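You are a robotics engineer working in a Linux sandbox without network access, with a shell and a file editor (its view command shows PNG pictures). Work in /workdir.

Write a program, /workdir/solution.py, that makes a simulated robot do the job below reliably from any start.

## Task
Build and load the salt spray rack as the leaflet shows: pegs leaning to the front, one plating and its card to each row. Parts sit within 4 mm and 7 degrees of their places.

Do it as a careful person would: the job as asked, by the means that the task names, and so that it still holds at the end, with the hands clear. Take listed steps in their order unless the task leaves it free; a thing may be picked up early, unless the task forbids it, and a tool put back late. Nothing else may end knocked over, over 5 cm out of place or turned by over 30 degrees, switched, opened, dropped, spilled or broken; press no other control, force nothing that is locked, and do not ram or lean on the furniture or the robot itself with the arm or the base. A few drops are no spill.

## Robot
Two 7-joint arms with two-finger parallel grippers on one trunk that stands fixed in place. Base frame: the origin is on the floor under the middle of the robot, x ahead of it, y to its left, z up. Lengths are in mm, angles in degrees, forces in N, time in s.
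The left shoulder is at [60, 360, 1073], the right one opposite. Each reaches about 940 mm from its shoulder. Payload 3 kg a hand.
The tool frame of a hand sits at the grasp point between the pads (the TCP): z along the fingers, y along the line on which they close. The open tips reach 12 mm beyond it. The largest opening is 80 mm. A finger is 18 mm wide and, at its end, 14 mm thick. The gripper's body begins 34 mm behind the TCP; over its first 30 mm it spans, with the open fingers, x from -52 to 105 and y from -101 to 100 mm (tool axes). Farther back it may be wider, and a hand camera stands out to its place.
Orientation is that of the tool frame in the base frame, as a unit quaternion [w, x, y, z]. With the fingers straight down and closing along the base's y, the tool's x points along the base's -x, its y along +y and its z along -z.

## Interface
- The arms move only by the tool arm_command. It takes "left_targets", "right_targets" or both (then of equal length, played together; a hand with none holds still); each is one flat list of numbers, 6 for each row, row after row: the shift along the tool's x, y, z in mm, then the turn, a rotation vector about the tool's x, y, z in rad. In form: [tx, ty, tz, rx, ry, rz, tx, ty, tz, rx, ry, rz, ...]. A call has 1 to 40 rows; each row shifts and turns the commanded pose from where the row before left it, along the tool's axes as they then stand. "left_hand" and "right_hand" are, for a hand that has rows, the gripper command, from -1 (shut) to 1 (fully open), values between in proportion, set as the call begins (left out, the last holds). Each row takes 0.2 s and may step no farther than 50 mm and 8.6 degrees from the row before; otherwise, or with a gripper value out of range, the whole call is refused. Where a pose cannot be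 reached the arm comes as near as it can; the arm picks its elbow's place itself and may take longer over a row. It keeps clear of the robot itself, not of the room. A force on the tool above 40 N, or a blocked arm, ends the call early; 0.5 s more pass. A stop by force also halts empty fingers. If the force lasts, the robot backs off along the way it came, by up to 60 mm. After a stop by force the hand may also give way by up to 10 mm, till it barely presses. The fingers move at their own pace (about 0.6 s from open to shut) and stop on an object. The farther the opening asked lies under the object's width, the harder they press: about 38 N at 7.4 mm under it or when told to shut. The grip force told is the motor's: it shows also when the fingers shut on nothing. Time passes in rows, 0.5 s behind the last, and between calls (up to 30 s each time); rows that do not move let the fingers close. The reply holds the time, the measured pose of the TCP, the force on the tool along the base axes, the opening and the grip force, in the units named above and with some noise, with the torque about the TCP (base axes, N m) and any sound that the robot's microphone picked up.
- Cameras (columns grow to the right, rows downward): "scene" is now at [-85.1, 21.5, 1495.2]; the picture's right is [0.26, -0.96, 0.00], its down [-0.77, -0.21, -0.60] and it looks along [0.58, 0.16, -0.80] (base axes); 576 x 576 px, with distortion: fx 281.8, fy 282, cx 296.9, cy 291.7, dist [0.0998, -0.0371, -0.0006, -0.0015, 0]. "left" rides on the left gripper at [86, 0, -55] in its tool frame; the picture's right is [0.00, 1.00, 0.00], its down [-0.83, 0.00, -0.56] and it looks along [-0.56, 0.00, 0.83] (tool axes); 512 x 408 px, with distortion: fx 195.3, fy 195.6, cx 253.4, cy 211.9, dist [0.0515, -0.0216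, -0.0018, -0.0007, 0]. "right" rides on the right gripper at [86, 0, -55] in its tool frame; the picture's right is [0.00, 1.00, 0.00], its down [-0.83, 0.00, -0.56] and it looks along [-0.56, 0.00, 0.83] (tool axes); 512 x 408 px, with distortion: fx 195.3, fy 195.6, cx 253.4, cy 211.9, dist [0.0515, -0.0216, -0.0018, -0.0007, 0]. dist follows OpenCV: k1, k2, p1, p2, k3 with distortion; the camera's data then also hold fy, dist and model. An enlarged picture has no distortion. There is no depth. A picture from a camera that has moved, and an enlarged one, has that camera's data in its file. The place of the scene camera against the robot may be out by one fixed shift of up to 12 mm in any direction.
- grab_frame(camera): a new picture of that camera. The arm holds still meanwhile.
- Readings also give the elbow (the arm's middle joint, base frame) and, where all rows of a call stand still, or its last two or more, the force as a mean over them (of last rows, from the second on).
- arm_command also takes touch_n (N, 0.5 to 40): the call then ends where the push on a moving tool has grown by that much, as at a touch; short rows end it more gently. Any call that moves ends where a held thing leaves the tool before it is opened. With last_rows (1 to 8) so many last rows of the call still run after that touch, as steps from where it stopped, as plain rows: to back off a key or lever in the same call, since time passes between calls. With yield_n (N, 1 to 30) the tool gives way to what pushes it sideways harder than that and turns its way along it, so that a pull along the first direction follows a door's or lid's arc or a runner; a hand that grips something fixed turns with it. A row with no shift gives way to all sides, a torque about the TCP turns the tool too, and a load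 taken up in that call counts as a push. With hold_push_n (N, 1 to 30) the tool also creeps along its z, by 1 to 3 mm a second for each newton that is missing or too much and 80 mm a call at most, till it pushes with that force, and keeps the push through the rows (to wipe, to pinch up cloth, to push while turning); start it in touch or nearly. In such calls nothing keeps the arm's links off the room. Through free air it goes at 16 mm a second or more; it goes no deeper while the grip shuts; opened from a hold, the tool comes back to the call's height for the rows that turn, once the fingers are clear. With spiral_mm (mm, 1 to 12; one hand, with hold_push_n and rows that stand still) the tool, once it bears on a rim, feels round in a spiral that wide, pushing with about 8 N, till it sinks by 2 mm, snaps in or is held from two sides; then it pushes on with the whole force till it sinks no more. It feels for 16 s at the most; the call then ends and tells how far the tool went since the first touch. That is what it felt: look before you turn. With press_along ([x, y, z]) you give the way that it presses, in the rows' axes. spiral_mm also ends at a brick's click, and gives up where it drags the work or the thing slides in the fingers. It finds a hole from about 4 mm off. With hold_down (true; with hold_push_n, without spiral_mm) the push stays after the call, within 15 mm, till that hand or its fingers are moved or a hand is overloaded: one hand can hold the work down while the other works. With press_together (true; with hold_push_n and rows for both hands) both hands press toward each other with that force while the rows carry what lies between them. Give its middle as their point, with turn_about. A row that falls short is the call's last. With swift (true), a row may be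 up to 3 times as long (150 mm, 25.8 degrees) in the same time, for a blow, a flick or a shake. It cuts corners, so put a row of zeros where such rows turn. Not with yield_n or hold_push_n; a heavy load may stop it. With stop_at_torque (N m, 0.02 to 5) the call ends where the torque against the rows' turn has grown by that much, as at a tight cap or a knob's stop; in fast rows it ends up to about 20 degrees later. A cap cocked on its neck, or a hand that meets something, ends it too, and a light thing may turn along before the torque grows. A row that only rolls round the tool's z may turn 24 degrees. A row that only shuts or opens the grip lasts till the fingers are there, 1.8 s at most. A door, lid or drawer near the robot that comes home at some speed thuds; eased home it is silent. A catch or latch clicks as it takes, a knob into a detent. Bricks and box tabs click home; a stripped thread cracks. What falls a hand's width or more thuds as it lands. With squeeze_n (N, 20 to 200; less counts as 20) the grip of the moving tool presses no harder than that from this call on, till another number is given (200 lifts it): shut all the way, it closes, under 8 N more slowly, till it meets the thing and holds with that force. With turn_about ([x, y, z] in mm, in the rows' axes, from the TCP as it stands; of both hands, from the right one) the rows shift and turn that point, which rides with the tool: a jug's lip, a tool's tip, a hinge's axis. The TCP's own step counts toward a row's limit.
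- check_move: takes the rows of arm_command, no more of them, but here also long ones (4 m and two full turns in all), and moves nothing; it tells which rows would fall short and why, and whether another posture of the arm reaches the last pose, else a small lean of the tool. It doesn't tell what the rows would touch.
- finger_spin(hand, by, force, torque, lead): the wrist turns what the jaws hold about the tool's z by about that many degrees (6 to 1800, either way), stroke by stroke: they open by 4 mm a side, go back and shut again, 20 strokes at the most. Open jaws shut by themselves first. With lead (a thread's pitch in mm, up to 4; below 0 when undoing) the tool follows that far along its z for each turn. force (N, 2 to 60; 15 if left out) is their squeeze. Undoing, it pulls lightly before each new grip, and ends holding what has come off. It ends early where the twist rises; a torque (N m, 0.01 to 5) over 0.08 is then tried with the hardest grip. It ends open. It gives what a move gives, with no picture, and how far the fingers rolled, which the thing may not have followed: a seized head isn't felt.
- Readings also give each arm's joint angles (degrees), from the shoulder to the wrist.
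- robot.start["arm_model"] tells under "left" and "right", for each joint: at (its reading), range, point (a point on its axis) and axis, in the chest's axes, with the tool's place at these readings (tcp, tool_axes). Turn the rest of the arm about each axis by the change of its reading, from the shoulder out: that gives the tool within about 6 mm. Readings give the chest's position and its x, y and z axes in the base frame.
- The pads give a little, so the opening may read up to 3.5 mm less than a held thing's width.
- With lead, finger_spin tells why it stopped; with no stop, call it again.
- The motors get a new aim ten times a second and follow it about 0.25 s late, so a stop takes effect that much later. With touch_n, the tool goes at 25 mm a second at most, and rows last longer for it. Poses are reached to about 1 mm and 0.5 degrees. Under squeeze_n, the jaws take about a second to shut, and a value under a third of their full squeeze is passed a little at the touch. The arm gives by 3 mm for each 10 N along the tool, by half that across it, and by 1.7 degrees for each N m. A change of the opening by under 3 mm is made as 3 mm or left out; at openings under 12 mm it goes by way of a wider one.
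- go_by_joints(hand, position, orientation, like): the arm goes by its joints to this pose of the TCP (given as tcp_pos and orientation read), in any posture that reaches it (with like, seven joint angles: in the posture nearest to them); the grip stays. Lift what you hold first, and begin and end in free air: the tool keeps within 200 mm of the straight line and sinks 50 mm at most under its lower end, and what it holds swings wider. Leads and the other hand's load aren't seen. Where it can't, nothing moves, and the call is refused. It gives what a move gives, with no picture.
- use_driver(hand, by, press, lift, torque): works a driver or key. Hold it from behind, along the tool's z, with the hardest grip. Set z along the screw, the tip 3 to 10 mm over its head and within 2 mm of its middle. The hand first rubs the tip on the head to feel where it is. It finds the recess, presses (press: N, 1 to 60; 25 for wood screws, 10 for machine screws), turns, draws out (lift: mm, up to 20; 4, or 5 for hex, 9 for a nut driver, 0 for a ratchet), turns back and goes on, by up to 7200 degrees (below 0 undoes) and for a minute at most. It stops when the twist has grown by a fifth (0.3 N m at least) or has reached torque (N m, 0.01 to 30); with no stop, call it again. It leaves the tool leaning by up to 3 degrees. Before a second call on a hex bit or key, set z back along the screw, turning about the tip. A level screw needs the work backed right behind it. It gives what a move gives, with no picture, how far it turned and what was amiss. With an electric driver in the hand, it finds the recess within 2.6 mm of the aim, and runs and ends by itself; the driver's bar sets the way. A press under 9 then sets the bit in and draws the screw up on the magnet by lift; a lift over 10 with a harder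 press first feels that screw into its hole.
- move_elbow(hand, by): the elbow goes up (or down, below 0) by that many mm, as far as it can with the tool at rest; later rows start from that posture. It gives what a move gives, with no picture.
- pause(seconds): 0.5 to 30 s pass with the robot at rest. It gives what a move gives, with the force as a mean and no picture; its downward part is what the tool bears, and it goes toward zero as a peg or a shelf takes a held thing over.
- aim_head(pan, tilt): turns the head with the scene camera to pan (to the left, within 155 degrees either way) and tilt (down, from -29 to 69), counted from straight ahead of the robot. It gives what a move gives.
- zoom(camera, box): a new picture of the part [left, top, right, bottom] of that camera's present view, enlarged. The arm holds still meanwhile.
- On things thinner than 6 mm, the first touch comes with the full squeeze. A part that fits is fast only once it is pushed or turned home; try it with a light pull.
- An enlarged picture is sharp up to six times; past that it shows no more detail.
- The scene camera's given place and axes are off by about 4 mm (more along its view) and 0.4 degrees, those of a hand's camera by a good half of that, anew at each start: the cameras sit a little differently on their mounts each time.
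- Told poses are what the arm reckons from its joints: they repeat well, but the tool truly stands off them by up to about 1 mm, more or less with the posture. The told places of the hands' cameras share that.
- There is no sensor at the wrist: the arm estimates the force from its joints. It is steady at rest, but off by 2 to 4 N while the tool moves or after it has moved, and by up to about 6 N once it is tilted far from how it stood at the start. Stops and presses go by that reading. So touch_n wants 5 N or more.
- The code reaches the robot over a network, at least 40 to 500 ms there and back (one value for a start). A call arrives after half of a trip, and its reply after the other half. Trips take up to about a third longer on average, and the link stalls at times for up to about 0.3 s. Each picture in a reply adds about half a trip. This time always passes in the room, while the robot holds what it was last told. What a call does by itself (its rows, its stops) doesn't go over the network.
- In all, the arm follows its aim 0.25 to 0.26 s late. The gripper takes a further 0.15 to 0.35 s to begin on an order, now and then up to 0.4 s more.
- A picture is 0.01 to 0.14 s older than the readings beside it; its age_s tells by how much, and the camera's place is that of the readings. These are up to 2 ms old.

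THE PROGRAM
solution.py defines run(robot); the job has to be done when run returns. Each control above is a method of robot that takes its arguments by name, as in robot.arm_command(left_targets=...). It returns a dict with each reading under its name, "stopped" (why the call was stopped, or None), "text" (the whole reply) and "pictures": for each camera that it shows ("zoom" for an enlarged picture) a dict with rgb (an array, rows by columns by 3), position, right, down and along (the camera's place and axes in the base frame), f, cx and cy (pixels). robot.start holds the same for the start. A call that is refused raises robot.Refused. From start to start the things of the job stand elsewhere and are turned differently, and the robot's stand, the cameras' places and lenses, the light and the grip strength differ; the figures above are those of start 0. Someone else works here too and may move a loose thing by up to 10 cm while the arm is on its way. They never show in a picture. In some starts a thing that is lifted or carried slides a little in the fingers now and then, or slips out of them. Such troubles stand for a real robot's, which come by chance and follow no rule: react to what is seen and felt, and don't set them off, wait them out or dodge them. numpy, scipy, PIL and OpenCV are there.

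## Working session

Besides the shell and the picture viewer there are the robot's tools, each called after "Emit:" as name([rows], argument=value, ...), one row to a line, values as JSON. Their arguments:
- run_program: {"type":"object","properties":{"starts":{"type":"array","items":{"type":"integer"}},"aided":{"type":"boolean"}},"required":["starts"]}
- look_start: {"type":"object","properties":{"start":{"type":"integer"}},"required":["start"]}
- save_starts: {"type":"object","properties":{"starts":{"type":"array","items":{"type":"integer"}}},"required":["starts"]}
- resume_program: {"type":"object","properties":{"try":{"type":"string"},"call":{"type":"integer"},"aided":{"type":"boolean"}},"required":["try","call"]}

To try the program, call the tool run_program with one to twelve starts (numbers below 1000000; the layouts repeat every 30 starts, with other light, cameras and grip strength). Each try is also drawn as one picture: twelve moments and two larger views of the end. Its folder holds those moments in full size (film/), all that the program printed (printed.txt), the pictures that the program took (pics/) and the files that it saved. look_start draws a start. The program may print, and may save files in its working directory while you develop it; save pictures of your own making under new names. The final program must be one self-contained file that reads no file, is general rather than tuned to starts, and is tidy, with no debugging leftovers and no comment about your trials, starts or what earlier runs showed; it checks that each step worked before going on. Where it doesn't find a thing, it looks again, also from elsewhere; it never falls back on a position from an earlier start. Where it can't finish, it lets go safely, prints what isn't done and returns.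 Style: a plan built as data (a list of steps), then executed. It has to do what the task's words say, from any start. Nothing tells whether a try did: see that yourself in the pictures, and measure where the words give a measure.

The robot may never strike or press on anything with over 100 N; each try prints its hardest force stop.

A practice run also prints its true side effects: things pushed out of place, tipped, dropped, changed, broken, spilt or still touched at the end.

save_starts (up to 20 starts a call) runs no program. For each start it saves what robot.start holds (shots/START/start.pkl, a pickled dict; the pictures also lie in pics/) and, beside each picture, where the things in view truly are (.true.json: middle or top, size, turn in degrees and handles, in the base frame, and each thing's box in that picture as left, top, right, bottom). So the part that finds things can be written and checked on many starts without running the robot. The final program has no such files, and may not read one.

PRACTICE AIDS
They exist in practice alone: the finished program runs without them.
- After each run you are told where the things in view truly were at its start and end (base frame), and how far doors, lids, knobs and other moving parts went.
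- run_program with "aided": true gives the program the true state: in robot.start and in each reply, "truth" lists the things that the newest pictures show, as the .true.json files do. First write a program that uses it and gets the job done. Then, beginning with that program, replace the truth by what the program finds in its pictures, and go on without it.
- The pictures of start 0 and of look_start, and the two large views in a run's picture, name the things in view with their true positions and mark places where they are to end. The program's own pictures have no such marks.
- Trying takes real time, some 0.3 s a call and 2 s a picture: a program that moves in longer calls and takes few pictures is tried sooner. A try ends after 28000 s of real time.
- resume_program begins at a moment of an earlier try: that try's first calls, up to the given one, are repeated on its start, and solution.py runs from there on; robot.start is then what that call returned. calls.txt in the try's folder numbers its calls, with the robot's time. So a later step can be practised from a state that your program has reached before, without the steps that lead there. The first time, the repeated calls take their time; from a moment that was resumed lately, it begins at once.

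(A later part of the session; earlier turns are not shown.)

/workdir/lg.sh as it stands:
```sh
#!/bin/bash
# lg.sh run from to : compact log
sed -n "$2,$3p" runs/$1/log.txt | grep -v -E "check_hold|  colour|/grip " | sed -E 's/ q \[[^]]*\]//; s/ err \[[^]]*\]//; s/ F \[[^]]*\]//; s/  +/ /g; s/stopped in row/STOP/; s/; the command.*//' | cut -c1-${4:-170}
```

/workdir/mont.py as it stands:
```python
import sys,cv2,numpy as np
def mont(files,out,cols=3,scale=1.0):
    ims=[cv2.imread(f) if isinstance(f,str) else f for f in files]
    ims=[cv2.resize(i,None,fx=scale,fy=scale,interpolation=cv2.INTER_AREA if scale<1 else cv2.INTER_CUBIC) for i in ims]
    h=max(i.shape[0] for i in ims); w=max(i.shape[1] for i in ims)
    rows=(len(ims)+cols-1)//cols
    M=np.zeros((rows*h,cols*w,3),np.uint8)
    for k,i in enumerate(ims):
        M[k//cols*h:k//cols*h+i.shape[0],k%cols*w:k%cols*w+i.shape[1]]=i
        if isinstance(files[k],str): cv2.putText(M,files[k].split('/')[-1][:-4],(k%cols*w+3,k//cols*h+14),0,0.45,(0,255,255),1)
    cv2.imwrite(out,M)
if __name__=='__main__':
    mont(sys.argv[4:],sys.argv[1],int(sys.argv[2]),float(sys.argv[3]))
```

Emit:
run_program(starts=[40,43,44,45,46,47,49,50,51,52,53,54])

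```text
start 40: the program ran to its end; ended at 783 s after 452 calls; force stops 0; side effects: none; picture: runs/029_start40/film.png
truly, at the start (base frame, mm): grey rack base middle [589.0, 134.0, 761.0], turned -88.0 degrees; stepped rack end middle [460.0, 240.0, 790.0], turned 0.0 degrees; stepped rack end middle [433.0, 25.0, 790.0], turned 5.0 degrees; peg bar middle [584.0, 348.0, 768.0], turned 0.0 degrees; silver test nut middle [534.0, -116.0, 768.0], turned -88.0 degrees; silver test nut middle [484.0, -118.0, 768.0], turned -88.0 degrees; silver test nut middle [488.0, -214.0, 768.0], turned -88.0 degrees; silver test nut middle [584.0, -114.0, 768.0], turned -88.0 degrees; blue lot card middle [737.0, -248.0, 775.0], turned -90.0 degrees; peg bar middle [418.0, 284.0, 768.0], turned 90.0 degrees; gold test nut middle [588.0, -210.0, 768.0], turned -88.0 degrees; gold test nut middle [538.0, -212.0, 768.0], turned -88.0 degrees; gold test nut middle [636.0, -160.0, 768.0], turned -88.0 degrees; gold test nut middle [586.0, -162.0, 768.0], turned -88.0 degrees; red lot card middle [737.0, -148.0, 775.0], turned -90.0 degrees; peg bar middle [702.0, 442.0, 768.0], turned 154.0 degrees
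truly, at the end (base frame, mm): grey rack base middle [589.0, 134.0, 761.0], turned -88.0 degrees; stepped rack end middle [585.0, 239.0, 800.0], turned -88.0 degrees; stepped rack end middle [593.0, 29.0, 800.0], turned -88.0 degrees; peg bar middle [539.0, 131.0, 806.0], turned -88.0 degrees; silver test nut middle [534.0, 130.0, 818.0], turned -88.0 degrees; silver test nut middle [533.0, 169.0, 818.0], turned -88.0 degrees; silver test nut middle [536.0, 92.0, 819.0], turned -88.0 degrees; silver test nut middle [532.0, 206.0, 818.0], turned -87.0 degrees; blue lot card middle [541.0, 54.0, 829.0], turned -88.0 degrees; peg bar middle [639.0, 136.0, 846.0], turned -88.0 degrees; gold test nut middle [585.0, 133.0, 838.0], turned -88.0 degrees; gold test nut middle [586.0, 94.0, 839.0], turned -88.0 degrees; gold test nut middle [582.0, 209.0, 838.0], turned -88.0 degrees; gold test nut middle [583.0, 171.0, 838.0], turned -88.0 degrees; red lot card middle [592.0, 56.0, 849.0], turned -88.0 degrees; peg bar middle [589.0, 133.0, 826.0], turned -88.0 degrees
The rack is built and loaded.
real 1072 s

start 43: the program ran to its end; ended at 619 s after 509 calls; force stops 0; side effects: none; picture: runs/029_start43/film.png
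truly, at the start (base frame, mm): grey rack base middle [539.0, 263.0, 761.0], turned -96.0 degrees; stepped rack end middle [404.0, 339.0, 790.0], turned 0.0 degrees; stepped rack end middle [382.0, 151.0, 790.0], turned 3.0 degrees; peg bar middle [507.0, 455.0, 768.0], turned -2.0 degrees; silver test nut middle [490.0, 2.0, 768.0], turned -94.0 degrees; silver test nut middle [440.0, 5.0, 768.0], turned -94.0 degrees; silver test nut middle [434.0, -91.0, 768.0], turned -94.0 degrees; silver test nut middle [540.0, -2.0, 768.0], turned -94.0 degrees; blue lot card middle [674.0, -125.0, 775.0], turned -91.0 degrees; peg bar middle [512.0, 520.0, 768.0], turned 2.0 degrees; gold test nut middle [533.0, -98.0, 768.0], turned -94.0 degrees; gold test nut middle [484.0, -94.0, 768.0], turned -94.0 degrees; gold test nut middle [587.0, -53.0, 768.0], turned -94.0 degrees; gold test nut middle [537.0, -50.0, 768.0], turned -94.0 degrees; red lot card middle [676.0, -25.0, 775.0], turned -91.0 degrees; peg bar middle [565.0, 592.0, 768.0], turned -9.0 degrees
truly, at the end (base frame, mm): grey rack base middle [539.0, 263.0, 761.0], turned -96.0 degrees; stepped rack end middle [551.0, 367.0, 800.0], turned -96.0 degrees; stepped rack end middle [528.0, 158.0, 800.0], turned -96.0 degrees; peg bar middle [589.0, 258.0, 846.0], turned -96.0 degrees; silver test nut middle [494.0, 345.0, 818.0], turned -96.0 degrees; silver test nut middle [490.0, 307.0, 818.0], turned -96.0 degrees; silver test nut middle [481.0, 231.0, 818.0], turned -96.0 degrees; silver test nut middle [485.0, 269.0, 818.0], turned -96.0 degrees; blue lot card middle [481.0, 191.0, 829.0], turned -96.0 degrees; peg bar middle [490.0, 268.0, 806.0], turned -96.0 degrees; gold test nut middle [532.0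, 227.0, 839.0], turned -96.0 degrees; gold test nut middle [535.0, 264.0, 838.0], turned -96.0 degrees; gold test nut middle [540.0, 302.0, 839.0], turned -96.0 degrees; gold test nut middle [543.0, 340.0, 838.0], turned -96.0 degrees; red lot card middle [532.0, 186.0, 849.0], turned -96.0 degrees; peg bar middle [540.0, 263.0, 826.0], turned -96.0 degrees
left end: the part does not go home
gold nut 3: the part does not go home
silver nut 4: the part is not where it was seen
The rack is built and loaded.
real 982 s

start 44: the program ran to its end; ended at 745 s after 555 calls; force stops 0; side effects: none; picture: runs/029_start44/film.png
truly, at the start (base frame, mm): grey rack base middle [603.0, 212.0, 761.0], turned -94.0 degrees; stepped rack end middle [471.0, 291.0, 790.0], turned 3.0 degrees; stepped rack end middle [465.0, 83.0, 790.0], turned -7.0 degrees; peg bar middle [556.0, 401.0, 768.0], turned 3.0 degrees; silver test nut middle [520.0, -72.0, 768.0], turned -86.0 degrees; silver test nut middle [470.0, -75.0, 768.0], turned -86.0 degrees; silver test nut middle [477.0, -171.0, 768.0], turned -86.0 degrees; silver test nut middle [570.0, -68.0, 768.0], turned -86.0 degrees; blue lot card middle [757.0, -168.0, 775.0], turned -66.0 degrees; peg bar middle [600.0, 467.0, 768.0], turned -7.0 degrees; gold test nut middle [577.0, -164.0, 768.0], turned -86.0 degrees; gold test nut middle [527.0, -167.0, 768.0], turned -86.0 degrees; gold test nut middle [624.0, -112.0, 768.0], turned -86.0 degrees; gold test nut middle [574.0, -116.0, 768.0], turned -86.0 degrees; red lot card middle [717.0, -76.0, 775.0], turned -66.0 degrees; peg bar middle [552.0, 564.0, 768.0], turned -1.0 degrees
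truly, at the end (base frame, mm): grey rack base middle [603.0, 212.0, 761.0], turned -94.0 degrees; stepped rack end middle [595.0, 108.0, 800.0], turned -94.0 degrees; stepped rack end middle [611.0, 317.0, 800.0], turned -94.0 degrees; peg bar middle [653.0, 209.0, 846.0], turned -94.0 degrees; silver test nut middle [549.0, 216.0, 818.0], turned -94.0 degrees; silver test nut middle [552.0, 253.0, 818.0], turned -95.0 degrees; silver test nut middle [546.0, 178.0, 818.0], turned -95.0 degrees; silver test nut middle [555.0, 292.0, 818.0], turned -94.0 degrees; blue lot card middle [547.0, 138.0, 829.0], turned -94.0 degrees; peg bar middle [554.0, 215.0, 806.0], turned -94.0 degrees; gold test nut middle [597.0, 176.0, 839.0], turned -94.0 degrees; gold test nut middle [599.0, 214.0, 839.0], turned -94.0 degrees; gold test nut middle [602.0, 252.0, 839.0], turned -94.0 degrees; gold test nut middle [605.0, 289.0, 838.0], turned -95.0 degrees; red lot card middle [597.0, 136.0, 849.0], turned -94.0 degrees; peg bar middle [603.0, 213.0, 826.0], turned -94.0 degrees
black nut 1: the part slipped out of the fingers
silver nut 2: the part slipped out of the fingers
silver nut 2: the part slipped out of the fingers
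silver nut 2: the part is not where it was seen
The rack is built and loaded.
real 1094 s

start 45: the program ran to its end; ended at 605 s after 497 calls; force stops 0; side effects: none; picture: runs/029_start45/film.png
truly, at the start (base frame, mm): grey rack base middle [490.0, 280.0, 761.0], turned -92.0 degrees; stepped rack end middle [330.0, 402.0, 790.0], turned -2.0 degrees; stepped rack end middle [352.0, 195.0, 790.0], turned 9.0 degrees; peg bar middle [478.0, 466.0, 768.0], turned -12.0 degrees; silver test nut middle [434.0, 36.0, 768.0], turned -90.0 degrees; silver test nut middle [384.0, 36.0, 768.0], turned -90.0 degrees; silver test nut middle [385.0, -60.0, 768.0], turned -90.0 degrees; silver test nut middle [484.0, 37.0, 768.0], turned -90.0 degrees; blue lot card middle [638.0, -84.0, 775.0], turned -78.0 degrees; peg bar middle [453.0, 569.0, 768.0], turned 4.0 degrees; gold test nut middle [485.0, -59.0, 768.0], turned -90.0 degrees; gold test nut middle [435.0, -60.0, 768.0], turned -90.0 degrees; gold test nut middle [534.0, -11.0, 768.0], turned -90.0 degrees; gold test nut middle [484.0, -11.0, 768.0], turned -90.0 degrees; red lot card middle [617.0, 13.0, 775.0], turned -78.0 degrees; peg bar middle [476.0, 647.0, 768.0], turned 0.0 degrees
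truly, at the end (base frame, mm): grey rack base middle [490.0, 280.0, 761.0], turned -92.0 degrees; stepped rack end middle [494.0, 385.0, 800.0], turned -92.0 degrees; stepped rack end middle [487.0, 175.0, 800.0], turned -92.0 degrees; peg bar middle [541.0, 279.0, 846.0], turned -92.0 degrees; silver test nut middle [439.0, 358.0, 818.0], turned -92.0 degrees; silver test nut middle [437.0, 320.0, 818.0], turned -92.0 degrees; silver test nut middle [435.0, 243.0, 819.0], turned -92.0 degrees; silver test nut middle [436.0, 281.0, 818.0], turned -92.0 degrees; blue lot card middle [438.0, 204.0, 829.0], turned -92.0 degrees; peg bar middle [441.0, 282.0, 806.0], turned -92.0 degrees; gold test nut middle [485.0, 242.0, 839.0], turned -92.0 degrees; gold test nut middle [486.0, 281.0, 839.0], turned -92.0 degrees; gold test nut middle [487.0, 319.0, 838.0], turned -92.0 degrees; gold test nut middle [489.0, 357.0, 838.0], turned -92.0 degrees; red lot card middle [488.0, 203.0, 849.0], turned -92.0 degrees; peg bar middle [491.0, 280.0, 826.0], turned -92.0 degrees
gold nut 4: the part slipped out of the fingers
silver nut 4: the part is not where it was seen
The rack is built and loaded.
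real 932 s

start 46: the program ran to its end; ended at 781 s after 480 calls; force stops 0; side effects: none; picture: runs/029_start46/film.png
truly, at the start (base frame, mm): grey rack base middle [587.0, 191.0, 761.0], turned -86.0 degrees; stepped rack end middle [448.0, 283.0, 790.0], turned -6.0 degrees; stepped rack end middle [433.0, 104.0, 790.0], turned -5.0 degrees; peg bar middle [568.0, 420.0, 768.0], turned -1.0 degrees; silver test nut middle [529.0, -41.0, 768.0], turned -93.0 degrees; silver test nut middle [479.0, -39.0, 768.0], turned -93.0 degrees; silver test nut middle [475.0, -135.0, 768.0], turned -93.0 degrees; silver test nut middle [579.0, -44.0, 768.0], turned -93.0 degrees; blue lot card middle [750.0, -166.0, 775.0], turned -93.0 degrees; peg bar middle [591.0, 474.0, 768.0], turned -4.0 degrees; gold test nut middle [574.0, -140.0, 768.0], turned -93.0 degrees; gold test nut middle [524.0, -137.0, 768.0], turned -93.0 degrees; gold test nut middle [627.0, -94.0, 768.0], turned -93.0 degrees; gold test nut middle [577.0, -92.0, 768.0], turned -93.0 degrees; red lot card middle [755.0, -67.0, 775.0], turned -93.0 degrees; peg bar middle [636.0, 557.0, 768.0], turned -5.0 degrees
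truly, at the end (base frame, mm): grey rack base middle [587.0, 191.0, 761.0], turned -86.0 degrees; stepped rack end middle [595.0, 86.0, 800.0], turned -86.0 degrees; stepped rack end middle [579.0, 295.0, 800.0], turned -86.0 degrees; peg bar middle [637.0, 195.0, 846.0], turned -86.0 degrees; silver test nut middle [527.0, 262.0, 818.0], turned -86.0 degrees; silver test nut middle [530.0, 224.0, 818.0], turned -86.0 degrees; silver test nut middle [536.0, 148.0, 819.0], turned -86.0 degrees; silver test nut middle [533.0, 186.0, 818.0], turned -85.0 degrees; blue lot card middle [543.0, 109.0, 829.0], turned -86.0 degrees; peg bar middle [587.0, 190.0, 826.0], turned -86.0 degrees; gold test nut middle [582.0, 190.0, 838.0], turned -86.0 degrees; gold test nut middle [585.0, 152.0, 838.0], turned -86.0 degrees; gold test nut middle [577.0, 266.0, 838.0], turned -86.0 degrees; gold test nut middle [579.0, 228.0, 838.0], turned -85.0 degrees; red lot card middle [592.0, 113.0, 849.0], turned -86.0 degrees; peg bar middle [537.0, 187.0, 806.0], turned -86.0 degrees
gold nut 2: the part is not where it was seen
The rack is built and loaded.
real 1030 s

start 47: the program ran to its end; ended at 626 s after 460 calls; force stops 0; side effects: none; picture: runs/029_start47/film.png
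truly, at the start (base frame, mm): grey rack base middle [447.0, 68.0, 761.0], turned -91.0 degrees; stepped rack end middle [304.0, 187.0, 790.0], turned 3.0 degrees; stepped rack end middle [309.0, 5.0, 790.0], turned 12.0 degrees; peg bar middle [386.0, 306.0, 768.0], turned -4.0 degrees; silver test nut middle [370.0, -140.0, 768.0], turned -86.0 degrees; silver test nut middle [320.0, -144.0, 768.0], turned -86.0 degrees; silver test nut middle [328.0, -239.0, 768.0], turned -86.0 degrees; silver test nut middle [420.0, -136.0, 768.0], turned -86.0 degrees; blue lot card middle [580.0, -290.0, 775.0], turned -80.0 degrees; peg bar middle [454.0, 382.0, 768.0], turned -2.0 degrees; gold test nut middle [428.0, -232.0, 768.0], turned -86.0 degrees; gold test nut middle [378.0, -236.0, 768.0], turned -86.0 degrees; gold test nut middle [474.0, -180.0, 768.0], turned -86.0 degrees; gold test nut middle [424.0, -184.0, 768.0], turned -86.0 degrees; red lot card middle [564.0, -192.0, 775.0], turned -80.0 degrees; peg bar middle [436.0, 462.0, 768.0], turned -2.0 degrees
truly, at the end (base frame, mm): grey rack base middle [447.0, 68.0, 761.0], turned -91.0 degrees; stepped rack end middle [449.0, 174.0, 800.0], turned -91.0 degrees; stepped rack end middle [445.0, -36.0, 800.0], turned -91.0 degrees; peg bar middle [497.0, 68.0, 846.0], turned -91.0 degrees; silver test nut middle [394.0, 147.0, 818.0], turned -91.0 degrees; silver test nut middle [393.0, 109.0, 818.0], turned -92.0 degrees; silver test nut middle [392.0, 33.0, 819.0], turned -91.0 degrees; silver test nut middle [392.0, 71.0, 818.0], turned -91.0 degrees; blue lot card middle [395.0, -7.0, 829.0], turned -91.0 degrees; peg bar middle [397.0, 70.0, 806.0], turned -91.0 degrees; gold test nut middle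 [443.0, 70.0, 839.0], turned -91.0 degrees; gold test nut middle [442.0, 32.0, 839.0], turned -91.0 degrees; gold test nut middle [444.0, 145.0, 838.0], turned -91.0 degrees; gold test nut middle [443.0, 107.0, 838.0], turned -92.0 degrees; red lot card middle [445.0, -8.0, 849.0], turned -91.0 degrees; peg bar middle [447.0, 69.0, 826.0], turned -91.0 degrees
front bar: the part is not where it was seen
The rack is built and loaded.
real 978 s

start 49: the program ran to its end; ended at 669 s after 503 calls; force stops 0; side effects: none; picture: runs/029_start49/film.png
truly, at the start (base frame, mm): grey rack base middle [559.0, 199.0, 761.0], turned -90.0 degrees; stepped rack end middle [428.0, 283.0, 790.0], turned -8.0 degrees; stepped rack end middle [402.0, 89.0, 790.0], turned 16.0 degrees; peg bar middle [520.0, 448.0, 768.0], turned 13.0 degrees; silver test nut middle [475.0, -59.0, 768.0], turned -88.0 degrees; silver test nut middle [425.0, -61.0, 768.0], turned -88.0 degrees; silver test nut middle [429.0, -157.0, 768.0], turned -88.0 degrees; silver test nut middle [525.0, -57.0, 768.0], turned -88.0 degrees; blue lot card middle [678.0, -142.0, 775.0], turned -80.0 degrees; peg bar middle [368.0, 328.0, 768.0], turned -91.0 degrees; gold test nut middle [529.0, -153.0, 768.0], turned -88.0 degrees; gold test nut middle [479.0, -155.0, 768.0], turned -88.0 degrees; gold test nut middle [577.0, -103.0, 768.0], turned -88.0 degrees; gold test nut middle [527.0, -105.0, 768.0], turned -88.0 degrees; red lot card middle [661.0, -43.0, 775.0], turned -80.0 degrees; peg bar middle [604.0, 534.0, 768.0], turned 178.0 degrees
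truly, at the end (base frame, mm): grey rack base middle [559.0, 199.0, 761.0], turned -90.0 degrees; stepped rack end middle [560.0, 304.0, 800.0], turned -90.0 degrees; stepped rack end middle [558.0, 94.0, 800.0], turned -91.0 degrees; peg bar middle [509.0, 200.0, 806.0], turned -90.0 degrees; silver test nut middle [505.0, 239.0, 818.0], turned -91.0 degrees; silver test nut middle [505.0, 201.0, 819.0], turned -91.0 degrees; silver test nut middle [504.0, 163.0, 818.0], turned -91.0 degrees; silver test nut middle [505.0, 277.0, 818.0], turned -91.0 degrees; blue lot card middle [509.0, 123.0, 829.0], turned -90.0 degrees; peg bar middle [559.0, 200.0, 826.0], turned -91.0 degrees; gold test nut middle [554.0, 200.0, 838.0], turned -91.0 degrees; gold test nut middle [554.0, 163.0, 839.0], turned -91.0 degrees; gold test nut middle [555.0, 239.0, 839.0], turned -91.0 degrees; gold test nut middle [555.0, 276.0, 838.0], turned -91.0 degrees; red lot card middle [558.0, 123.0, 849.0], turned -90.0 degrees; peg bar middle [609.0, 199.0, 846.0], turned -90.0 degrees
back bar: the part slipped out of the fingers
The rack is built and loaded.
real 1029 s

start 50: the program ran to its end; ended at 617 s after 482 calls; force stops 0; side effects: none; picture: runs/029_start50/film.png
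truly, at the start (base frame, mm): grey rack base middle [537.0, 131.0, 761.0], turned -96.0 degrees; stepped rack end middle [386.0, 178.0, 790.0], turned 1.0 degrees; stepped rack end middle [410.0, 10.0, 790.0], turned 0.0 degrees; peg bar middle [518.0, 314.0, 768.0], turned 5.0 degrees; silver test nut middle [485.0, -127.0, 768.0], turned -88.0 degrees; silver test nut middle [435.0, -128.0, 768.0], turned -88.0 degrees; silver test nut middle [437.0, -224.0, 768.0], turned -88.0 degrees; silver test nut middle [535.0, -125.0, 768.0], turned -88.0 degrees; blue lot card middle [669.0, -291.0, 775.0], turned -96.0 degrees; peg bar middle [531.0, 373.0, 768.0], turned 3.0 degrees; gold test nut middle [537.0, -221.0, 768.0], turned -88.0 degrees; gold test nut middle [487.0, -223.0, 768.0], turned -88.0 degrees; gold test nut middle [586.0, -172.0, 768.0], turned -88.0 degrees; gold test nut middle [536.0, -173.0, 768.0], turned -88.0 degrees; red lot card middle [679.0, -191.0, 775.0], turned -96.0 degrees; peg bar middle [493.0, 448.0, 768.0], turned -179.0 degrees
truly, at the end (base frame, mm): grey rack base middle [537.0, 131.0, 761.0], turned -96.0 degrees; stepped rack end middle [548.0, 235.0, 800.0], turned -96.0 degrees; stepped rack end middle [527.0, 26.0, 800.0], turned -96.0 degrees; peg bar middle [538.0, 131.0, 826.0], turned -96.0 degrees; silver test nut middle [483.0, 135.0, 818.0], turned -96.0 degrees; silver test nut middle [487.0, 173.0, 818.0], turned -96.0 degrees; silver test nut middle [480.0, 97.0, 819.0], turned -96.0 degrees; silver test nut middle [491.0, 211.0, 818.0], turned -96.0 degrees; blue lot card middle [480.0, 58.0, 829.0], turned -96.0 degrees; peg bar middle [488.0, 135.0, 806.0], turned -96.0 degrees; gold test nut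 middle [530.0, 93.0, 839.0], turned -96.0 degrees; gold test nut middle [537.0, 169.0, 838.0], turned -96.0 degrees; gold test nut middle [533.0, 131.0, 839.0], turned -96.0 degrees; gold test nut middle [541.0, 207.0, 838.0], turned -96.0 degrees; red lot card middle [530.0, 53.0, 849.0], turned -96.0 degrees; peg bar middle [587.0, 126.0, 846.0], turned -96.0 degrees
gold nut 3: the part slipped out of the fingers
The rack is built and loaded.
real 934 s

start 51: the program ran to its end; ended at 698 s after 509 calls; force stops 0; side effects: none; picture: runs/029_start51/film.png
truly, at the start (base frame, mm): grey rack base middle [541.0, 255.0, 761.0], turned -85.0 degrees; stepped rack end middle [393.0, 328.0, 790.0], turned 4.0 degrees; stepped rack end middle [381.0, 149.0, 790.0], turned -2.0 degrees; peg bar middle [512.0, 448.0, 768.0], turned 8.0 degrees; silver test nut middle [462.0, 13.0, 768.0], turned -91.0 degrees; silver test nut middle [412.0, 13.0, 768.0], turned -91.0 degrees; silver test nut middle [410.0, -83.0, 768.0], turned -91.0 degrees; silver test nut middle [512.0, 12.0, 768.0], turned -91.0 degrees; blue lot card middle [690.0, -133.0, 775.0], turned -111.0 degrees; peg bar middle [566.0, 532.0, 768.0], turned -6.0 degrees; gold test nut middle [510.0, -84.0, 768.0], turned -91.0 degrees; gold test nut middle [460.0, -83.0, 768.0], turned -91.0 degrees; gold test nut middle [561.0, -37.0, 768.0], turned -91.0 degrees; gold test nut middle [511.0, -36.0, 768.0], turned -91.0 degrees; red lot card middle [725.0, -39.0, 775.0], turned -111.0 degrees; peg bar middle [537.0, 601.0, 768.0], turned 176.0 degrees
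truly, at the end (base frame, mm): grey rack base middle [541.0, 255.0, 761.0], turned -85.0 degrees; stepped rack end middle [533.0, 360.0, 800.0], turned -85.0 degrees; stepped rack end middle [550.0, 150.0, 800.0], turned -85.0 degrees; peg bar middle [591.0, 260.0, 846.0], turned -86.0 degrees; silver test nut middle [481.0, 325.0, 818.0], turned -85.0 degrees; silver test nut middle [488.0, 249.0, 819.0], turned -85.0 degrees; silver test nut middle [490.0, 211.0, 819.0], turned -85.0 degrees; silver test nut middle [484.0, 288.0, 818.0], turned -86.0 degrees; blue lot card middle [498.0, 173.0, 829.0], turned -86.0 degrees; peg bar middle [492.0, 250.0, 806.0], turned -86.0 degrees; gold test nut middle [538.0, 253.0, 839.0], turned -85.0 degrees; gold test nut middle [541.0, 215.0, 839.0], turned -86.0 degrees; gold test nut middle [534.0, 292.0, 839.0], turned -85.0 degrees; gold test nut middle [531.0, 329.0, 838.0], turned -86.0 degrees; red lot card middle [548.0, 177.0, 849.0], turned -85.0 degrees; peg bar middle [542.0, 254.0, 826.0], turned -85.0 degrees
front bar: the part slipped out of the fingers
gold nut 2: the part is not where it was seen
The rack is built and loaded.
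real 1030 s

start 52: the program ran to its end; ended at 888 s after 533 calls; force stops 0; side effects: none; picture: runs/029_start52/film.png
truly, at the start (base frame, mm): grey rack base middle [446.0, 137.0, 761.0], turned -94.0 degrees; stepped rack end middle [310.0, 242.0, 790.0], turned 8.0 degrees; stepped rack end middle [313.0, 58.0, 790.0], turned -3.0 degrees; peg bar middle [448.0, 375.0, 768.0], turned -1.0 degrees; silver test nut middle [381.0, -87.0, 768.0], turned -91.0 degrees; silver test nut middle [331.0, -86.0, 768.0], turned -91.0 degrees; silver test nut middle [328.0, -182.0, 768.0], turned -91.0 degrees; silver test nut middle [431.0, -89.0, 768.0], turned -91.0 degrees; blue lot card middle [640.0, -230.0, 775.0], turned -69.0 degrees; peg bar middle [456.0, 438.0, 768.0], turned 3.0 degrees; gold test nut middle [428.0, -185.0, 768.0], turned -91.0 degrees; gold test nut middle [378.0, -183.0, 768.0], turned -91.0 degrees; gold test nut middle [480.0, -138.0, 768.0], turned -91.0 degrees; gold test nut middle [430.0, -137.0, 768.0], turned -91.0 degrees; red lot card middle [605.0, -137.0, 775.0], turned -69.0 degrees; peg bar middle [543.0, 514.0, 768.0], turned 5.0 degrees
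truly, at the end (base frame, mm): grey rack base middle [446.0, 137.0, 761.0], turned -94.0 degrees; stepped rack end middle [454.0, 242.0, 800.0], turned -94.0 degrees; stepped rack end middle [439.0, 32.0, 800.0], turned -94.0 degrees; peg bar middle [397.0, 141.0, 806.0], turned -94.0 degrees; silver test nut middle [395.0, 178.0, 819.0], turned -36.0 degrees; silver test nut middle [398.0, 216.0, 819.0], turned -94.0 degrees; silver test nut middle [389.0, 103.0, 818.0], turned -95.0 degrees; silver test nut middle [392.0, 141.0, 818.0], turned -95.0 degrees; blue lot card middle [391.0, 64.0, 829.0], turned -94.0 degrees; peg bar middle [447.0, 138.0, 826.0], turned -94.0 degrees; gold test nut middle [440.0, 101.0, 839.0], turned -95.0 degrees; gold test nut middle [442.0, 139.0, 838.0], turned -94.0 degrees; gold test nut middle [446.0, 177.0, 839.0], turned -95.0 degrees; gold test nut middle [448.0, 215.0, 839.0], turned -94.0 degrees; red lot card middle [440.0, 61.0, 849.0], turned 85.0 degrees; peg bar middle [497.0, 134.0, 846.0], turned -94.0 degrees
silver nut 1: the part slipped out of the fingers
red card: the part does not lie in the fingers as it did
red card: the part does not lie in the fingers as it did
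red card: the part does not lie in the fingers as it did
The rack is built and loaded.
real 1169 s

start 53: the program ran to its end; ended at 659 s after 516 calls; force stops 0; side effects: none; picture: runs/029_start53/film.png
truly, at the start (base frame, mm): grey rack base middle [458.0, 81.0, 761.0], turned -88.0 degrees; stepped rack end middle [319.0, 187.0, 790.0], turned -15.0 degrees; stepped rack end middle [307.0, 15.0, 790.0], turned -5.0 degrees; peg bar middle [419.0, 289.0, 768.0], turned 0.0 degrees; silver test nut middle [370.0, -147.0, 768.0], turned -90.0 degrees; silver test nut middle [320.0, -147.0, 768.0], turned -90.0 degrees; silver test nut middle [320.0, -243.0, 768.0], turned -90.0 degrees; silver test nut middle [420.0, -147.0, 768.0], turned -90.0 degrees; blue lot card middle [602.0, -286.0, 775.0], turned -102.0 degrees; peg bar middle [417.0, 366.0, 768.0], turned 2.0 degrees; gold test nut middle [420.0, -243.0, 768.0], turned -90.0 degrees; gold test nut middle [370.0, -243.0, 768.0], turned -90.0 degrees; gold test nut middle [470.0, -196.0, 768.0], turned -90.0 degrees; gold test nut middle [420.0, -195.0, 768.0], turned -90.0 degrees; red lot card middle [622.0, -188.0, 775.0], turned -102.0 degrees; peg bar middle [449.0, 439.0, 768.0], turned 175.0 degrees
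truly, at the end (base frame, mm): grey rack base middle [458.0, 81.0, 761.0], turned -88.0 degrees; stepped rack end middle [454.0, 186.0, 800.0], turned -88.0 degrees; stepped rack end middle [461.0, -24.0, 800.0], turned -88.0 degrees; peg bar middle [458.0, 81.0, 826.0], turned -88.0 degrees; silver test nut middle [401.0, 155.0, 818.0], turned -89.0 degrees; silver test nut middle [404.0, 78.0, 818.0], turned -88.0 degrees; silver test nut middle [405.0, 41.0, 818.0], turned -29.0 degrees; silver test nut middle [402.0, 117.0, 818.0], turned -88.0 degrees; blue lot card middle [410.0, 2.0, 829.0], turned -88.0 degrees; peg bar middle [408.0, 79.0, 806.0], turned -88.0 degrees; gold test nut middle [454.0, 81.0, 839.0], turned -88.0 degrees; gold test nut middle [455.0, 42.0, 839.0], turned -88.0 degrees; gold test nut middle [451.0, 157.0, 838.0], turned -88.0 degrees; gold test nut middle [453.0, 119.0, 839.0], turned -88.0 degrees; red lot card middle [460.0, 4.0, 849.0], turned -88.0 degrees; peg bar middle [508.0, 84.0, 846.0], turned -88.0 degrees
left end: the part slipped out of the fingers
black nut 3: the part is not where it was seen
The rack is built and loaded.
real 1006 s

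start 54: the program ran to its end; ended at 1008 s after 753 calls; force stops 0; side effects: none; picture: runs/029_start54/film.png
truly, at the start (base frame, mm): grey rack base middle [530.0, 157.0, 761.0], turned -89.0 degrees; stepped rack end middle [380.0, 227.0, 790.0], turned 0.0 degrees; stepped rack end middle [410.0, 60.0, 790.0], turned 0.0 degrees; peg bar middle [516.0, 356.0, 768.0], turned 7.0 degrees; silver test nut middle [485.0, -82.0, 768.0], turned -92.0 degrees; silver test nut middle [435.0, -81.0, 768.0], turned -92.0 degrees; silver test nut middle [432.0, -177.0, 768.0], turned -92.0 degrees; silver test nut middle [535.0, -83.0, 768.0], turned -92.0 degrees; blue lot card middle [732.0, -227.0, 775.0], turned -68.0 degrees; peg bar middle [513.0, 430.0, 768.0], turned 3.0 degrees; gold test nut middle [532.0, -179.0, 768.0], turned -92.0 degrees; gold test nut middle [482.0, -178.0, 768.0], turned -92.0 degrees; gold test nut middle [583.0, -133.0, 768.0], turned -92.0 degrees; gold test nut middle [533.0, -131.0, 768.0], turned -92.0 degrees; red lot card middle [695.0, -134.0, 775.0], turned -68.0 degrees; peg bar middle [533.0, 491.0, 768.0], turned 7.0 degrees
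truly, at the end (base frame, mm): grey rack base middle [530.0, 157.0, 761.0], turned -89.0 degrees; stepped rack end middle [528.0, 262.0, 800.0], turned -89.0 degrees; stepped rack end middle [532.0, 52.0, 800.0], turned -89.0 degrees; peg bar middle [580.0, 157.0, 846.0], turned -89.0 degrees; silver test nut middle [474.0, 232.0, 818.0], turned -89.0 degrees; silver test nut middle [475.0, 194.0, 818.0], turned -89.0 degrees; silver test nut middle [475.0, 156.0, 818.0], turned -89.0 degrees; silver test nut middle [476.0, 119.0, 818.0], turned -89.0 degrees; blue lot card middle [481.0, 79.0, 829.0], turned -89.0 degrees; peg bar middle [480.0, 157.0, 806.0], turned -89.0 degrees; gold test nut middle [526.0, 156.0, 838.0], turned -89.0 degrees; gold test nut middle [527.0, 119.0, 839.0], turned -89.0 degrees; gold test nut middle [525.0, 195.0, 839.0], turned -89.0 degrees; gold test nut middle [524.0, 233.0, 838.0], turned -89.0 degrees; red lot card middle [568.0, -22.0, 770.0], turned -89.0 degrees; peg bar middle [530.0, 157.0, 826.0], turned -89.0 degrees
black nut 2: the part slipped out of the fingers
gold nut 4: the part slipped out of the fingers
silver nut 3: the part slipped out of the fingers
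red card: the part slipped out of the fingers
red card: no grasp has room and reach
red card: no grasp has room and reach
red card: no grasp has room and reach
red card: no grasp has room and reach
red card: no grasp has room and reach
red card: no grasp has room and reach
red card: no grasp has room and reach
red card: no grasp has room and reach
red card: no such part is in sight
red card: no grasp has room and reach
red card: no grasp has room and reach
red card: no grasp has room and reach
red card: no grasp has room and reach
red card: no grasp has room and reach
red card: no grasp has room and reach
red card: no grasp has room and reach
red card: no grasp has room and reach
Not done: red card
real 1383 s
```

```bash
cd /workdir; n=$(grep -n "red card: the part slipped" runs/029_start54/log.txt | cut -d: -f1); ./lg.sh 029_start54 $((n-32)) $((n+26)) 190 | grep -v raise_elbow; grep -n detect runs/029_start54/log.txt | head -12 | cut -c1-200
```

```text
 fit#318 aim bar [-0.2 -2.4 0.3 0.1 0. 0. ] sup 0.91 f 325
700s r see_through/insert/feel 8 [581.6 79.2 910.4] w 23.3 17.3 
 fit#324 aim bar [ 0.3 -0.3 0.1 -0.1 0. 0. ] sup 0.87 f 203
703s r see_through/insert/feel 10 [581. 79.2 889.5] w 23.3 17.3 
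705s r insert/release/go 3 [580.6 79.2 938.5] w 30.3 0.1 
 fit#325 measure bar [-0.4 0.4 0.1 0. -0.2 0. ] sup 0.86 f 391
 fit#326 measure card [-0.3 -0.6 0.3 -0.4 -0.1 0.1] sup 0.82 f 391
>>> green card: 0.7 mm and 0.4 degrees from its place
 stand_shift None 0.0s
 costs [ 9.3 11.6 12.4 13. 13. ]
 to_seat right [ 696.6 -132.7 794.9 -160.7 0. -180. ] tilt 0 w 24.0 cramp 0.0 -> [ 531.5 78.5 869. -179. 0. -180. ] tilt 0 w 24.0 cramp 5.2 0.6s
708s r seize/travel/go 8 [ 697.8 -132.8 860.5] w 30.3 0.1 
 fit#327 sight card [-1.9 -1.9 0.3 -0. -0. 2.5] sup 1.00 f 980
712s r take/seize/feel 15 [ 694.1 -134. 796.2] w 30.3 0.1 
 fit#328 sight card [-0.4 0.4 0.3 -0. -0. -0. ] sup 0.87 f 859
715s r take/lift/go 4 [ 667.1 -134.1 831.4] w 23.3 20.4 
717s r insert/travel/go 12 [539.2 66. 935.3] w 17.4 0.0 STOP 9 (right hand): the held thing left the tool
>>> red card: the part slipped out of the fingers
720s r overlook/travel/go 8 [ 657. -175.9 942.1] w 17.4 0.2 
723s r overlook/travel/go 3 [ 614.4 -216.9 896.8] w 79.9 0.1 
 hunt#329 card red [] 0.2s
727s r overlook/travel/go 14 [ 642.3 -55.1 1051. ] w 79.9 0.2 
732s r overlook/travel/go 20 [ 602.6 -34.9 1071.1] w 79.9 0.3 
 hunt#330 card red ['0.88A[568.1 -21.5 771.7 -94.8 3.1 1.2]'] 2.9s
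736s r overlook/travel/go 5 [594.5 -23.6 913.1] w 79.9 0.1 
742s r overlook/travel/go 26 [541.9 -19. 913.3] w 79.9 0.1 
 hunt#331 card red ['0.95[567.7 -21.9 769.8 -89.3 -0. 0.1]'] 3.1s
 costs [231.8 233.6 234.8 236.6 236.6]
 to_seat None 0.4s
 costs [223. 224.5 224.7 226.1 226.9]
 to_take None 0.4s
>>> red card: no grasp has room and reach
751s r overlook/travel/go 14 [569.6 -80.8 943.2] w 79.9 0.1 
754s r overlook/travel/go 8 [ 485.9 -106. 895.6] w 79.9 0.1 
 hunt#332 card red ['0.97[568. -22.3 770.8 92. -0. -0.1]'] 3.7s
 costs [213.7 215.3 216.7 218.2 219. ]
 to_seat None 0.4s
 costs [204.2 205. 207. 207.5 207.7]
 to_take None 0.5s
>>> red card: no grasp has room and reach
761s r overlook/travel/go 8 [561.5 -25.1 950.6] w 79.9 0.1 
767s r overlook/travel/go 27 [575.1 -20.2 951.2] w 79.9 0.1 
3:  detect base grey 1 ['0.86[538.1 159.3 746.7 -88.8   0.   -0.1]'] 0.6s
4:  detect base grey 1 ['0.77[539.8 158.  742.  -89.1   0.   -0.2]'] 0.2s
5:  detect leaflet paper 1 ['0.94[676.8 198.4 751.4 -89.7   0.1  -0.2]'] 0.9s
16:  detect base grey 1 ['0.87[530.5 158.5 750.4 -89.    0.   -0.1]'] 0.4s
17:  detect leaflet paper 1 ['0.95[667.  199.  751.4 -89.6   0.1  -0.2]'] 0.6s
19:  detect stand wood 4 ['0.80[ 715.1 -179.4  749.9  -68.4   -0.     0.1]'] 0.2s
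20:  detect tray white 4 ['0.72[ 510.1 -129.9  750.4   -1.6    0.2   -0.1]'] 0.5s
21:  detect bar white 4 ['0.83[534.5 492.9 750.2   7.4  -0.1   0. ]', '0.82[514.1 431.4 750.    3.5  -0.    0. ]', '0.78[517.5 357.7 749.9   7.3  -0.    0.1]'] 2.2s
22:  detect end white 4 ['0.92[411.   61.4 750.4   0.   -0.2   0. ]', '0.89[381.7 228.2 750.1  -0.   -0.1   0.1]'] 6.6s
23:  detect card green 4 ['0.67[ 715.  -179.1  754.6  -70.4   -0.     0. ]'] 0.5s
24:  detect card red 4 ['0.75[ 696.6 -132.7  754.9  -70.7   -0.     0. ]'] 0.4s
25:  detect card blue 4 ['0.76[ 737.5 -226.2  754.9  -74.7    0.     0. ]'] 0.8s
```

```bash
cd /workdir && python3 mont.py /tmp/m.png 1 1.0 runs/029_start54/f330.jpg runs/029_start54/f331.jpg
```

```text
(no output)
```

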